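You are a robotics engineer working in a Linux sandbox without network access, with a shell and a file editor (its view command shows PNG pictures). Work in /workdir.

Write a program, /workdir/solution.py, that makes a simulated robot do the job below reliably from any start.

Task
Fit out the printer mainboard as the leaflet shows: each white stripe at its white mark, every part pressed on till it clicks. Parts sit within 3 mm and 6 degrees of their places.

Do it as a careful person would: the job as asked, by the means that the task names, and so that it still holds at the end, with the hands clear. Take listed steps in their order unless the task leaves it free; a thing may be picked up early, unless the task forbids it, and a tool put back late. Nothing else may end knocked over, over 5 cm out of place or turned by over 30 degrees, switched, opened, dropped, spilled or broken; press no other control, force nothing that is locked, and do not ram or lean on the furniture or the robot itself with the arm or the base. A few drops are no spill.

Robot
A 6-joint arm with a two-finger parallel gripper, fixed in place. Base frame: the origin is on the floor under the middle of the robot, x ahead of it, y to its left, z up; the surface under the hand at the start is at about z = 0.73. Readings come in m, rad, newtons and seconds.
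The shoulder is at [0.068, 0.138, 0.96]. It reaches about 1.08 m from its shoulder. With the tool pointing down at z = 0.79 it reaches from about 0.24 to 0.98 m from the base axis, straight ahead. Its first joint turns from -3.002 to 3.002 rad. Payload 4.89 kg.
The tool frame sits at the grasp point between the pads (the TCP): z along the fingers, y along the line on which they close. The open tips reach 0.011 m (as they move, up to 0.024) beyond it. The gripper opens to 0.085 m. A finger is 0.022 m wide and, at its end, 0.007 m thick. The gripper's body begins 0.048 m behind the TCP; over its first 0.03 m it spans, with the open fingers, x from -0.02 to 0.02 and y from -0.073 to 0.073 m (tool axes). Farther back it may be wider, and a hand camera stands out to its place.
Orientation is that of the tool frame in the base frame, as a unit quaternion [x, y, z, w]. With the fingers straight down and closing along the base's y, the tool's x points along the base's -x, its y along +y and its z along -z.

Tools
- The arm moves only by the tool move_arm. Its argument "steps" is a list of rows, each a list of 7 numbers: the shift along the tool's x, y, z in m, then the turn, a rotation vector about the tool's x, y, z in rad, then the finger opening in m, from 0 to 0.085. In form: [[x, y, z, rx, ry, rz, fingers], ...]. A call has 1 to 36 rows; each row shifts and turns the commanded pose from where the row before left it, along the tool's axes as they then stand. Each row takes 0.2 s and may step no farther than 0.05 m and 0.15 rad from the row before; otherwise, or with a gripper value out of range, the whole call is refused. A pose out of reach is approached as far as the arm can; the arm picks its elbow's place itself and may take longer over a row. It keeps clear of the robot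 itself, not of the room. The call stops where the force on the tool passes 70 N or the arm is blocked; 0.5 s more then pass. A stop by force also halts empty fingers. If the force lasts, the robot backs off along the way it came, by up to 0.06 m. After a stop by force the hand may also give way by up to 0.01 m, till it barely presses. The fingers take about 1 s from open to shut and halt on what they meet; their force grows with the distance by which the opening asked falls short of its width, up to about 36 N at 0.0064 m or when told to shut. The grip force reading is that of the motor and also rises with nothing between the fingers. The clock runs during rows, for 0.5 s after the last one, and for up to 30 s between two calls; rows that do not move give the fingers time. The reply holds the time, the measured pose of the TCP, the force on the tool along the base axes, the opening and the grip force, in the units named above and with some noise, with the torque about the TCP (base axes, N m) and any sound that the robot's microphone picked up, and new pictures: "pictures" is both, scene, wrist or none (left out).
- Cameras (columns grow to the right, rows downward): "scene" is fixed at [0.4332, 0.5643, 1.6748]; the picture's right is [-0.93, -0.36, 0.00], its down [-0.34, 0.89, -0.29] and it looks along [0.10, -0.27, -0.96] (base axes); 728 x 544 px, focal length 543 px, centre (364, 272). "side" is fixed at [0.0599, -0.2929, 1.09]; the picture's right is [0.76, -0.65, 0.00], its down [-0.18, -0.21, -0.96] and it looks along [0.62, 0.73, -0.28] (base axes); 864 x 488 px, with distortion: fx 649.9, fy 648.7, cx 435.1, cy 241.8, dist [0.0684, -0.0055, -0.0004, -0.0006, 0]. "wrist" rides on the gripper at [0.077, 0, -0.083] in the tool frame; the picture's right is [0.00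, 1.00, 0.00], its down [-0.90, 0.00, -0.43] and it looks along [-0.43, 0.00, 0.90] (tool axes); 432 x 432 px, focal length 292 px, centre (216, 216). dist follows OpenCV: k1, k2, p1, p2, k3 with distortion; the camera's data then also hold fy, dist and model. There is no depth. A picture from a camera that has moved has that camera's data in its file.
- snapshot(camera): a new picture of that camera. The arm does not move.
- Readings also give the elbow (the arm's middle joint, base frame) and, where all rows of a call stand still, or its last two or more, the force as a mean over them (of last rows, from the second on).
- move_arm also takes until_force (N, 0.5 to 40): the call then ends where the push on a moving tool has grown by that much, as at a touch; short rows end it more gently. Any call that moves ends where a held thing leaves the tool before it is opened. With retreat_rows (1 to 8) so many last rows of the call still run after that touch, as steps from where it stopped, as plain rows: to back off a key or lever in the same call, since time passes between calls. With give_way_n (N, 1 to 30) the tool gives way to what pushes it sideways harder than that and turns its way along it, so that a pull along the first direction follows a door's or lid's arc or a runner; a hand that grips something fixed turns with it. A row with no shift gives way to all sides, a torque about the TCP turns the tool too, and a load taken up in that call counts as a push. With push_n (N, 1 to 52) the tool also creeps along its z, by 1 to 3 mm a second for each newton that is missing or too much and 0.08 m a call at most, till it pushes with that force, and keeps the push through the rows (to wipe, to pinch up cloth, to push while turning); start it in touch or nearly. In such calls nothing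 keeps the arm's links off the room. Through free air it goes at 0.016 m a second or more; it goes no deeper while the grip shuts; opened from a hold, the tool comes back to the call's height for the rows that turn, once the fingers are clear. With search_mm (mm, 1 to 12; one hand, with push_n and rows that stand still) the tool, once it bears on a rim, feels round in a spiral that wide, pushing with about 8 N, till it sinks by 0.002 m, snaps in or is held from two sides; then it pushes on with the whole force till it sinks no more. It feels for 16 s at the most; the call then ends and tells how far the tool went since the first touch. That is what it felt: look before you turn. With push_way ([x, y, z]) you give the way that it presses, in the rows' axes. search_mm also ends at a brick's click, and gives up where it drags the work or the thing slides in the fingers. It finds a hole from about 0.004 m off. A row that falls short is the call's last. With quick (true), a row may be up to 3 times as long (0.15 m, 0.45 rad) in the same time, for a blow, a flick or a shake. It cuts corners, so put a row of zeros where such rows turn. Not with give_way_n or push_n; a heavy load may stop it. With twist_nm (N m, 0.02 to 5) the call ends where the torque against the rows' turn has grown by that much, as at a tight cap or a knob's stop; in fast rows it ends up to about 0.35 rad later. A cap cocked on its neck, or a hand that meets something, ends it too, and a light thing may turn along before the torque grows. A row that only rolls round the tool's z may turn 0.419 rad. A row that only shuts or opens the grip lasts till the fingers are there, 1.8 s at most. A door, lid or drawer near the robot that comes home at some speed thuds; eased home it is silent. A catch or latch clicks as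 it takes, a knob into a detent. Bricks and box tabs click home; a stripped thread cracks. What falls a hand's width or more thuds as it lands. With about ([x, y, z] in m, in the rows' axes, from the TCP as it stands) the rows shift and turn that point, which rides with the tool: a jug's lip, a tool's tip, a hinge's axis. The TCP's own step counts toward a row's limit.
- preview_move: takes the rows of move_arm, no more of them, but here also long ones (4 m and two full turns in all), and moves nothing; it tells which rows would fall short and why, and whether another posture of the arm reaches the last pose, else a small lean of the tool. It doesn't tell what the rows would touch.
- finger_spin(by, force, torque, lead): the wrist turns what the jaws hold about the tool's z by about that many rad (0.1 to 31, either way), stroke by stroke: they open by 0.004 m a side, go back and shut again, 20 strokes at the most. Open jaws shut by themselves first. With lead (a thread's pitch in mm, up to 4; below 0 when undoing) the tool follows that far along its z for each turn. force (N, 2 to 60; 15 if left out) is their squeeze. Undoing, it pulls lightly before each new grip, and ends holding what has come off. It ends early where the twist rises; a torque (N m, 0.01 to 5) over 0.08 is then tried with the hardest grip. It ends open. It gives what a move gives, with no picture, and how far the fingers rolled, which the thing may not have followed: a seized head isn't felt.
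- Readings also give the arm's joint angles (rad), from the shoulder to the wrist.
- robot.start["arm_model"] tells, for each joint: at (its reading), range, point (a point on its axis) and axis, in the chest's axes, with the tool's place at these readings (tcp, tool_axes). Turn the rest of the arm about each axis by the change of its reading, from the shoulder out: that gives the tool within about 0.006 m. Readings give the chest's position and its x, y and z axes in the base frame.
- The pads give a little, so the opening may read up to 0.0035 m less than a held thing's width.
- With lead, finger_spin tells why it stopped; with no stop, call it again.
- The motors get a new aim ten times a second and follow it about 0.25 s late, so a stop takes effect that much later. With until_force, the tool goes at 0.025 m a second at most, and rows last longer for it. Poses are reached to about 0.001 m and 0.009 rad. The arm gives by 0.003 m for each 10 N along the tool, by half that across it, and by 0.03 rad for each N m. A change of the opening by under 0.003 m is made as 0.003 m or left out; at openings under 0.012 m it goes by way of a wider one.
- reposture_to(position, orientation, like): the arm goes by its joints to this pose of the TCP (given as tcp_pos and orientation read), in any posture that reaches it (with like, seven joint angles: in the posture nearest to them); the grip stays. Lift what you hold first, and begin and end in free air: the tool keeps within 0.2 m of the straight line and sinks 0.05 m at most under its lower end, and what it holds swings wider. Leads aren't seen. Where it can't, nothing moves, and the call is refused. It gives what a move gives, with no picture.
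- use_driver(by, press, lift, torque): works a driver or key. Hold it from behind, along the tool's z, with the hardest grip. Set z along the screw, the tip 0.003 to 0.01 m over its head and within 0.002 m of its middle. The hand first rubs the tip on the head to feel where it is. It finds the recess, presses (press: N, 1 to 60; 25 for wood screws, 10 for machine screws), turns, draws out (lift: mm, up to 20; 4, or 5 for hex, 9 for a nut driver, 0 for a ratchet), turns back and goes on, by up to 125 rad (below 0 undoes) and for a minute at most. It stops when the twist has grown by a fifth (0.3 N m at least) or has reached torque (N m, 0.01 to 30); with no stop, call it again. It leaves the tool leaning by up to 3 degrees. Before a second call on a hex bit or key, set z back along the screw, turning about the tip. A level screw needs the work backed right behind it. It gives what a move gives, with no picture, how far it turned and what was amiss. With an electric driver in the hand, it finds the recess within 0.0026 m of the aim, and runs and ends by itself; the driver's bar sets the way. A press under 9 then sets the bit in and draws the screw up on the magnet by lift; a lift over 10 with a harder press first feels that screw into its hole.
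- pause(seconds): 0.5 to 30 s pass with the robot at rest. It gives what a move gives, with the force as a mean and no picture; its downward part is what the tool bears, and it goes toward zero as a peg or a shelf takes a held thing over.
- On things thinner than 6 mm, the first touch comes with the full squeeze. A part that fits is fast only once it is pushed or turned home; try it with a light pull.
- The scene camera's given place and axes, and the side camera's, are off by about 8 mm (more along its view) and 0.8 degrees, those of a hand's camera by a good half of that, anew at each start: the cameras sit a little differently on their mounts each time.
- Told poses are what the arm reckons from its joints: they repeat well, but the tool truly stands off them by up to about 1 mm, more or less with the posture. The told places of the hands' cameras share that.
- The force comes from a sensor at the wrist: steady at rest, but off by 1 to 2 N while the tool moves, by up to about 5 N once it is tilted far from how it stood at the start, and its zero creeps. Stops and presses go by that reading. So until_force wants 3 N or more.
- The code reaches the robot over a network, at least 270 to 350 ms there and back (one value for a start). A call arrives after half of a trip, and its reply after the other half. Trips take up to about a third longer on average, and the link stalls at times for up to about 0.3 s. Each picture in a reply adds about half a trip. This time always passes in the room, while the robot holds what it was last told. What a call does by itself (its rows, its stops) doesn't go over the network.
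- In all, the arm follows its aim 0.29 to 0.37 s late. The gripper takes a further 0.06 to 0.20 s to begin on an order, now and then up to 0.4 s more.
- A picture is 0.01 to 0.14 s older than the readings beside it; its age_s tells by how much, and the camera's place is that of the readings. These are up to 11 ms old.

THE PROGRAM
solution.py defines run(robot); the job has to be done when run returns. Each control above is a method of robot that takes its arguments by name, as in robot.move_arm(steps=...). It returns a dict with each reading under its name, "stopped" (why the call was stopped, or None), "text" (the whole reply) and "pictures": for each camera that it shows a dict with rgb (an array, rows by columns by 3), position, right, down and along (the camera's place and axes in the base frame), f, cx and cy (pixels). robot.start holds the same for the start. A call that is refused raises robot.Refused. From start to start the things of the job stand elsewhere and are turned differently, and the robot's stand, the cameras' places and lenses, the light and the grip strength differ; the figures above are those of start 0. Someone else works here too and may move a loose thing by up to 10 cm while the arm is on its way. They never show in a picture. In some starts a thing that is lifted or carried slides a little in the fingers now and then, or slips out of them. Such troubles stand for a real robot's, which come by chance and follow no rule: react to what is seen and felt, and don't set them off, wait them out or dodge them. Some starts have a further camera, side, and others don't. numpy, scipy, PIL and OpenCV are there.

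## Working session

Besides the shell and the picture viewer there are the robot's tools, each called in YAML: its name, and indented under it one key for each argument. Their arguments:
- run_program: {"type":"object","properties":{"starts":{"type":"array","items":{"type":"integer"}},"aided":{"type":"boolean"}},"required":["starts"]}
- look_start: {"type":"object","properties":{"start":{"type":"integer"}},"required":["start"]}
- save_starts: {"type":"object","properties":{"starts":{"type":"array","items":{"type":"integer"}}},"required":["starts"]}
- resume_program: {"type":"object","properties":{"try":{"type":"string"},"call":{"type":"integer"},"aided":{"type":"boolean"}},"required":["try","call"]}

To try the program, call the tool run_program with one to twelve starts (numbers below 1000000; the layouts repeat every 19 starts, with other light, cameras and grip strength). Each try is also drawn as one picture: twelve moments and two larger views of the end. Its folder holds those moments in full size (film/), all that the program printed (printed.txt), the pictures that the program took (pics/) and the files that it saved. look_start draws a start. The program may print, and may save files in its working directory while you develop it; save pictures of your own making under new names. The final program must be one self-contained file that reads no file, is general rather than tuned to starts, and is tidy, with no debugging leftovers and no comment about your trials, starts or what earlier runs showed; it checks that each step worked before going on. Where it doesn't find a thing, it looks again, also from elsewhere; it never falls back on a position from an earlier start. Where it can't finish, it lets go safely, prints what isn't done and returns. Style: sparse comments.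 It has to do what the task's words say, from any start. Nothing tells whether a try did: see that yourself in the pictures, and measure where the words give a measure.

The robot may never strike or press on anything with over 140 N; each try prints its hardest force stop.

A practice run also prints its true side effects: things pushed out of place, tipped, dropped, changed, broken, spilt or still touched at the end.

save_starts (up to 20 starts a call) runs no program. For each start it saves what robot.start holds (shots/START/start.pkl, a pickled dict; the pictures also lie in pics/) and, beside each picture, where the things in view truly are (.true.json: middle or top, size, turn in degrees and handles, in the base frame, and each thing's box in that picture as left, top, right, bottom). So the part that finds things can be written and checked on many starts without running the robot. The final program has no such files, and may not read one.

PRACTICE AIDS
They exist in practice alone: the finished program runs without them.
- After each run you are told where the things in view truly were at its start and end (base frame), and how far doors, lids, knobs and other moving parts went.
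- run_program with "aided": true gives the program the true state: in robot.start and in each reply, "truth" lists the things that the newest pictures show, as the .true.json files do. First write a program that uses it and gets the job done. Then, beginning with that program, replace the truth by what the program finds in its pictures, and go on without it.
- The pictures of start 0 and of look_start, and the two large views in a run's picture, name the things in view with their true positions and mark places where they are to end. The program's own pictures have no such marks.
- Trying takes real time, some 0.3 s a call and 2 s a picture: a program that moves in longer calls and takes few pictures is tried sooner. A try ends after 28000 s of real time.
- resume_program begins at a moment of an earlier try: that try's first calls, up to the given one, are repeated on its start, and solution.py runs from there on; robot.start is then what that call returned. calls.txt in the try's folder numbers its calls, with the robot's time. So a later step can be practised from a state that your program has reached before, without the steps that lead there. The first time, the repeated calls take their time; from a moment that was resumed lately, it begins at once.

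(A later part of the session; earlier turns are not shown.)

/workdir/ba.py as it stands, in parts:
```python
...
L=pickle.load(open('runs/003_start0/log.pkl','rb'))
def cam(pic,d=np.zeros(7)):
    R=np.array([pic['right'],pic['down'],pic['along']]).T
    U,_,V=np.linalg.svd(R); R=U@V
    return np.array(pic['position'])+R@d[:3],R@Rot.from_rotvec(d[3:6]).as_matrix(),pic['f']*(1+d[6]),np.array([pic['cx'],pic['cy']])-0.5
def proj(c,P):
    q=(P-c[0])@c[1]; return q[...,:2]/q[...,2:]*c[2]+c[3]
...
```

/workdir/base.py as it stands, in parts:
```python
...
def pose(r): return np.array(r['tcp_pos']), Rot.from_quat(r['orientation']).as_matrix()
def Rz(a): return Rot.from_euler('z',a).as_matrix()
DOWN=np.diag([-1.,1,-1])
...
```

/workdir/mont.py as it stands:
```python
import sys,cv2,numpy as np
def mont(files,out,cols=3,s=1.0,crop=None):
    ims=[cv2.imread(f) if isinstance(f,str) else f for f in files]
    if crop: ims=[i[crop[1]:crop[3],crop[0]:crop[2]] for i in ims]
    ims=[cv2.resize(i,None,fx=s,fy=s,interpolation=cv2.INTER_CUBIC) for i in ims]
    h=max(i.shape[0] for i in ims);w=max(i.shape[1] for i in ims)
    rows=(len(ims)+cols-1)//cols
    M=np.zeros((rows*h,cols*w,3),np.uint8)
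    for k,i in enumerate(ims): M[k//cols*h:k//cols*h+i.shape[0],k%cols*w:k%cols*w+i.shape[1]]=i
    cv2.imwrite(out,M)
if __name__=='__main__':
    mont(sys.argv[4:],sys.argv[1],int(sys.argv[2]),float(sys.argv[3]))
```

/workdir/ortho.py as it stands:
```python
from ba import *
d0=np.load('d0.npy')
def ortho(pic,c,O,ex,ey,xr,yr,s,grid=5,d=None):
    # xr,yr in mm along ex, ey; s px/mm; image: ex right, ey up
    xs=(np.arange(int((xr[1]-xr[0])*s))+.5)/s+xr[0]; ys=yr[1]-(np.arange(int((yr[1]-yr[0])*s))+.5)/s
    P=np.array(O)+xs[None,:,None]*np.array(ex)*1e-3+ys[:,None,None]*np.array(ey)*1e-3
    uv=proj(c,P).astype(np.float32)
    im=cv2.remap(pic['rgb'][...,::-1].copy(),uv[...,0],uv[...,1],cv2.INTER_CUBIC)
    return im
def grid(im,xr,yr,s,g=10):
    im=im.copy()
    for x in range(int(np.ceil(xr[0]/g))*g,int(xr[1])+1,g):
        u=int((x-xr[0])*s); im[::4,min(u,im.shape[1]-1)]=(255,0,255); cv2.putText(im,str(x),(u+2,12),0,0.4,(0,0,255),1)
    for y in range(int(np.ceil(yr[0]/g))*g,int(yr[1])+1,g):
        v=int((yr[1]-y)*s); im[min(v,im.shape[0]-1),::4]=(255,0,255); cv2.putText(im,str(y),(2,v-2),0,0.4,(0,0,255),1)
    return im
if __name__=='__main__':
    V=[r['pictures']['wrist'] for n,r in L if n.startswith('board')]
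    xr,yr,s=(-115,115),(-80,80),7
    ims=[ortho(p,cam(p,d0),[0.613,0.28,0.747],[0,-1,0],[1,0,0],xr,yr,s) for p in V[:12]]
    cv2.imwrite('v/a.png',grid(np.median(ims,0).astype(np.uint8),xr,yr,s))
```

View /workdir/v/a.png

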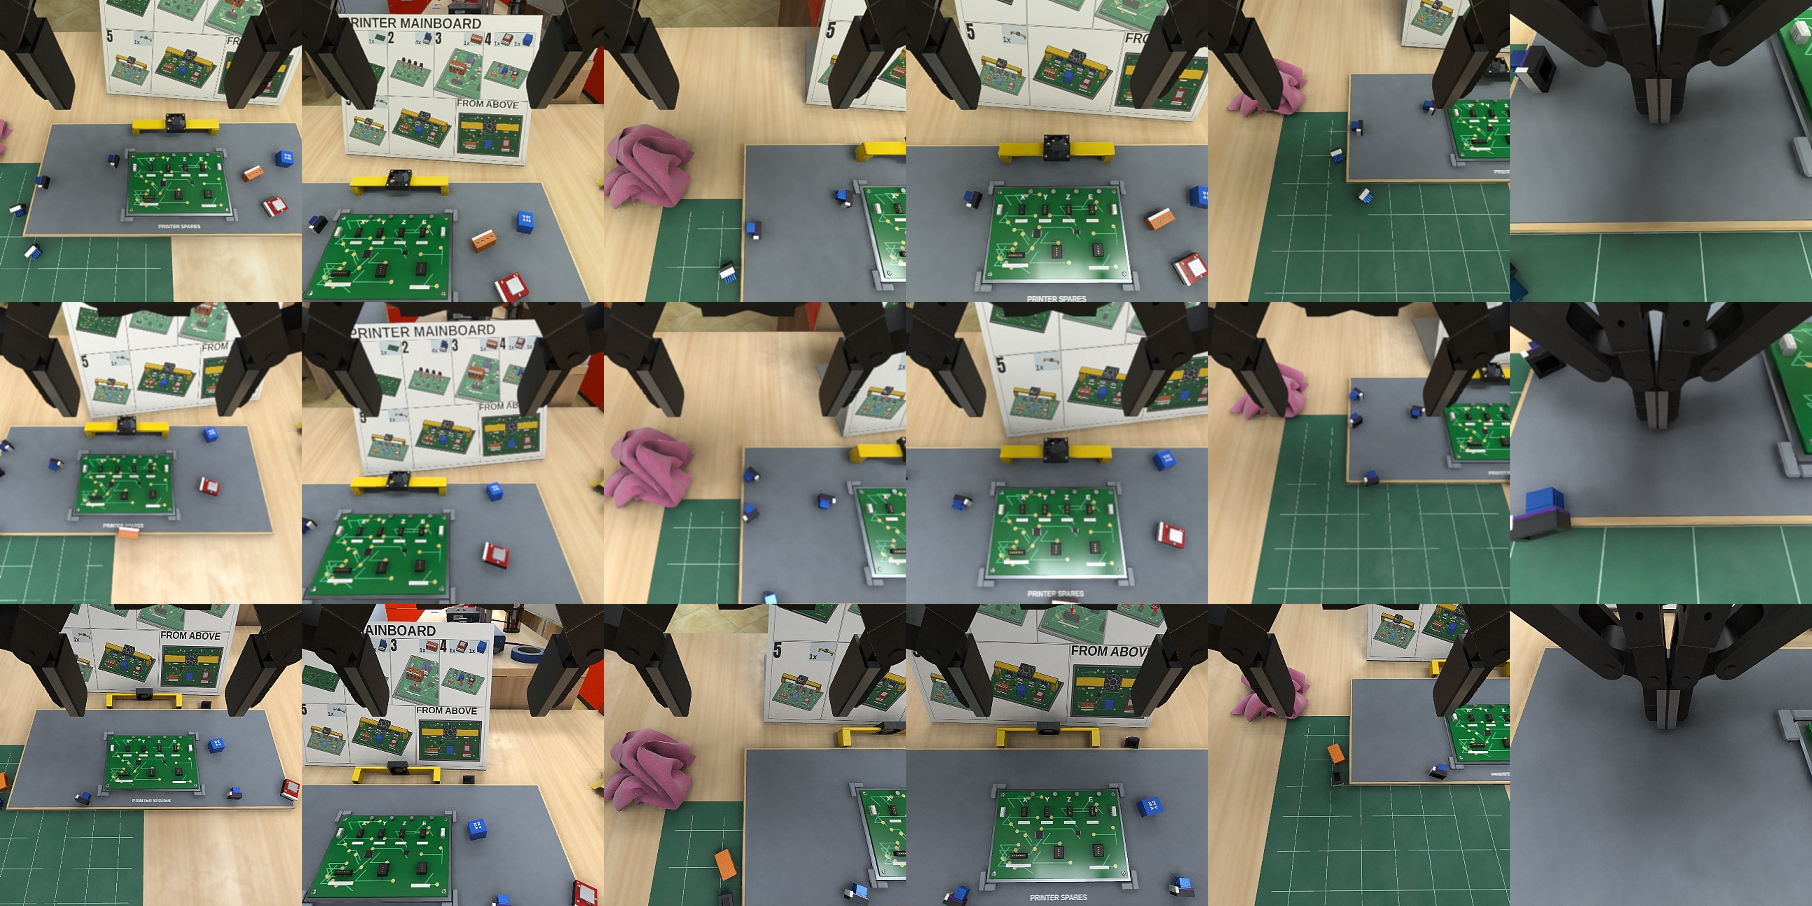

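View /workdir/v/b.png

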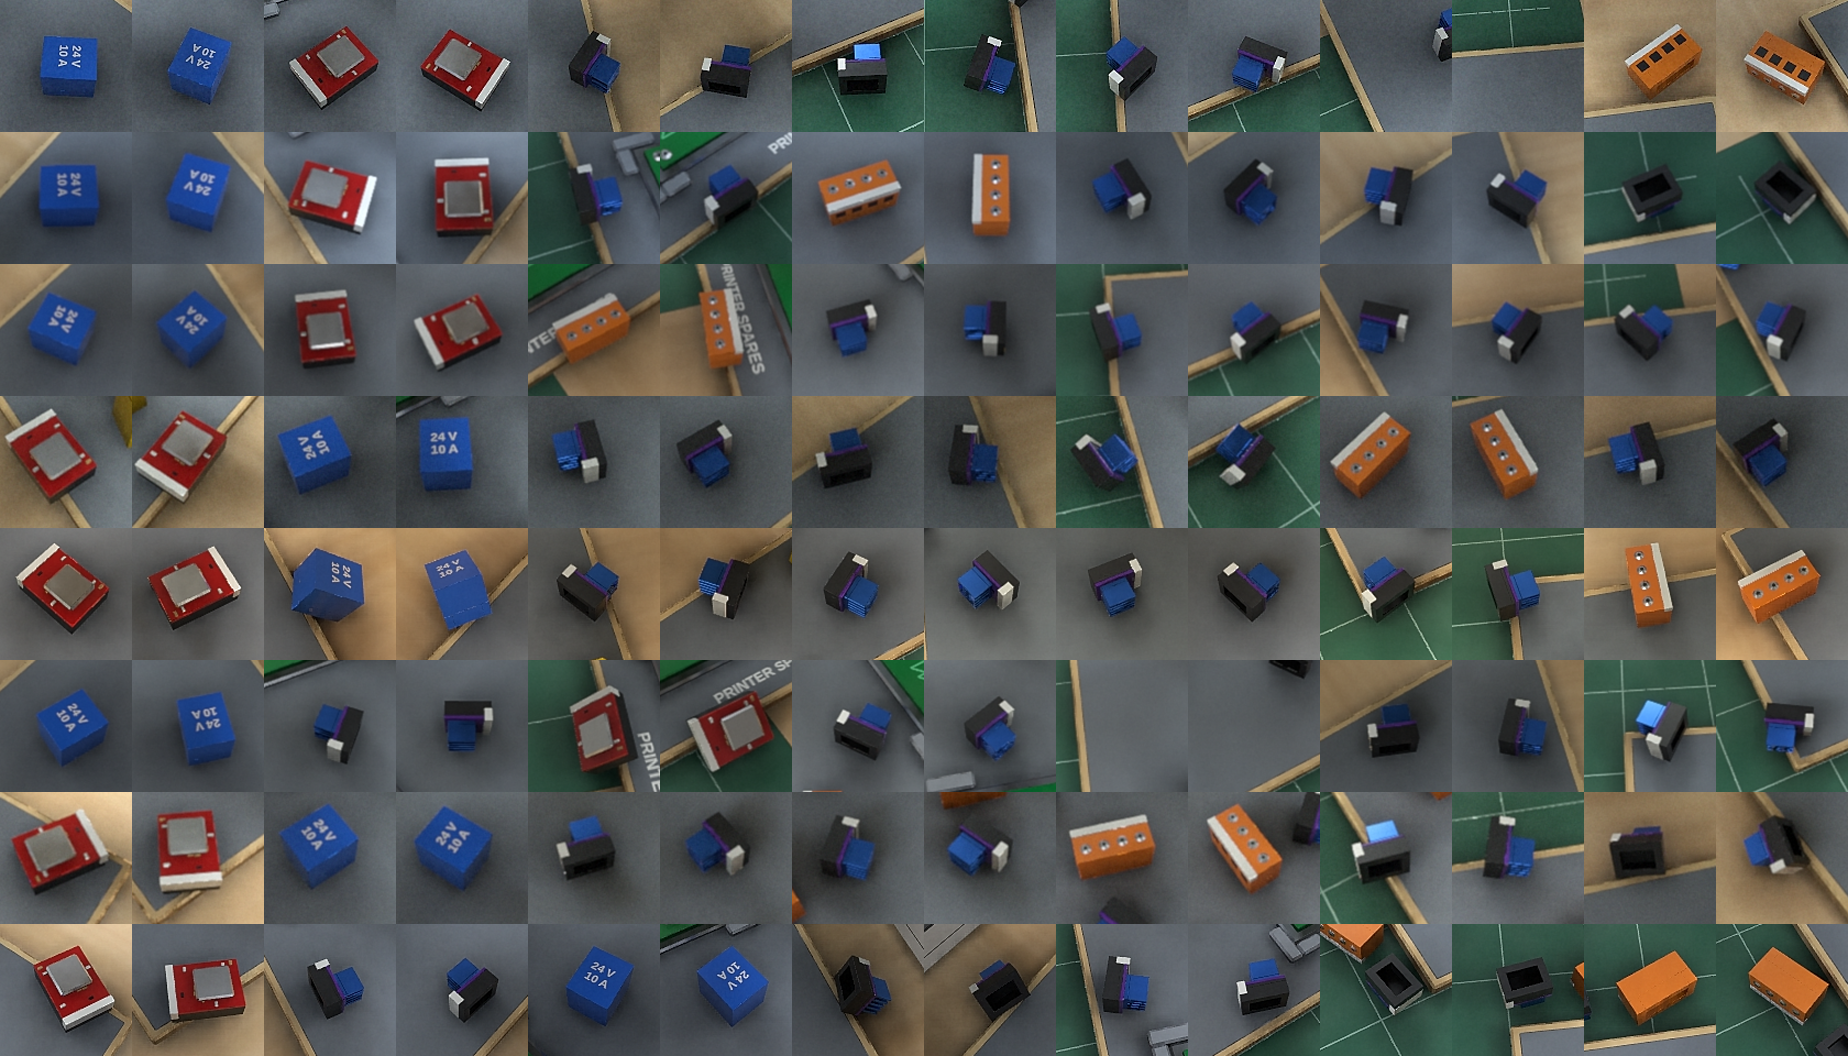

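```bash
cd /workdir; cat > handfit.py <<'E'
from ortho import *
from mont import mont
import itertools
def tip(w): return 11+np.sqrt(57.5**2-(37-(85.4-w)/2)**2)-44
def hand(w):
    h=w/2;t=tip(w);B=[]
    for s in (1,-1):
        for x,y0,y1,z0,z1 in ((11,h,h+7.5,t-37.5,t),(7.5,h+7,h+14,t-34,t-6),(14,h,h+32,t-58,t-32)):
            B.append((np.eye(3),(-x,x,*sorted((s*y0,s*y1)),z0,z1),np.zeros(3)))
    B+=[(np.eye(3),b,np.zeros(3)) for b in((-20,20,-70,70,-78,-44),(-39,39,-42,42,-200,-70))]
    M0=np.array([[0,1,0],[-0.9027,0,-0.4303],[-0.4303,0,0.9027]]).T
    B.append((M0,(-21,21,-13,13,-28,0),np.array([77,0,-83])))
    return B
def draw(im,c,p,R,w,s):
    for M,b,o in hand(w):
        C=np.array(list(itertools.product(b[:2],b[2:4],b[4:])))
        P=((C@M.T+o)*1e-3)@R.T+p
        if ((P-c[0])@c[1][:,2]).min()<0.01: continue
        uv=proj(c,P)
        for i,j in itertools.combinations(range(8),2):
            if i^j in(1,2,4): cv2.line(im,tuple(np.round(uv[i]*s+s/2).astype(int).tolist()),tuple(np.round(uv[j]*s+s/2).astype(int).tolist()),(0,255,255),1)
out=[]
idx=[i for i,(n,r) in enumerate(L) if n=='side']
for i,(p,R,w) in zip(idx[1:],[([0.45,0,0.9],DOWN,40),([0.35,0,0.9],Rz(-.7)@DOWN,40),([0.35,0,0.9],Rz(.87)@DOWN,40)]):
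    pic=L[i][1]['pictures']['side']; c=cam(pic); p=np.array(p)+[0,0.0015,-0.001]
    im=cv2.resize(np.clip(pic['rgb'][...,::-1]**.6*12,0,255).astype(np.uint8),None,fx=2,fy=2,interpolation=cv2.INTER_CUBIC); draw(im,c,p,R,w,2)
    u=proj(c,p)*2; out.append(im[max(0,int(u[1])-560):int(u[1])+110,int(u[0])-340:int(u[0])+220])
for n,r in L:
    if n in('open','closed'):
        pic=r['pictures']['wrist']; c=cam(pic,d0); p,R=pose(r); print(r['gripper_width'])
        im=cv2.resize(np.clip(pic['rgb'][...,::-1]**.6*12,0,255).astype(np.uint8),None,fx=2,fy=2,interpolation=cv2.INTER_CUBIC); draw(im,c,p+[.0006,-.0004,0],R,r['gripper_width']*1e3,2); out.append(im[450:,150:710])
mont(out,'v/a.png',3)
E
python3 handfit.py
```

```text
0.0
0.0247
0.0399
```

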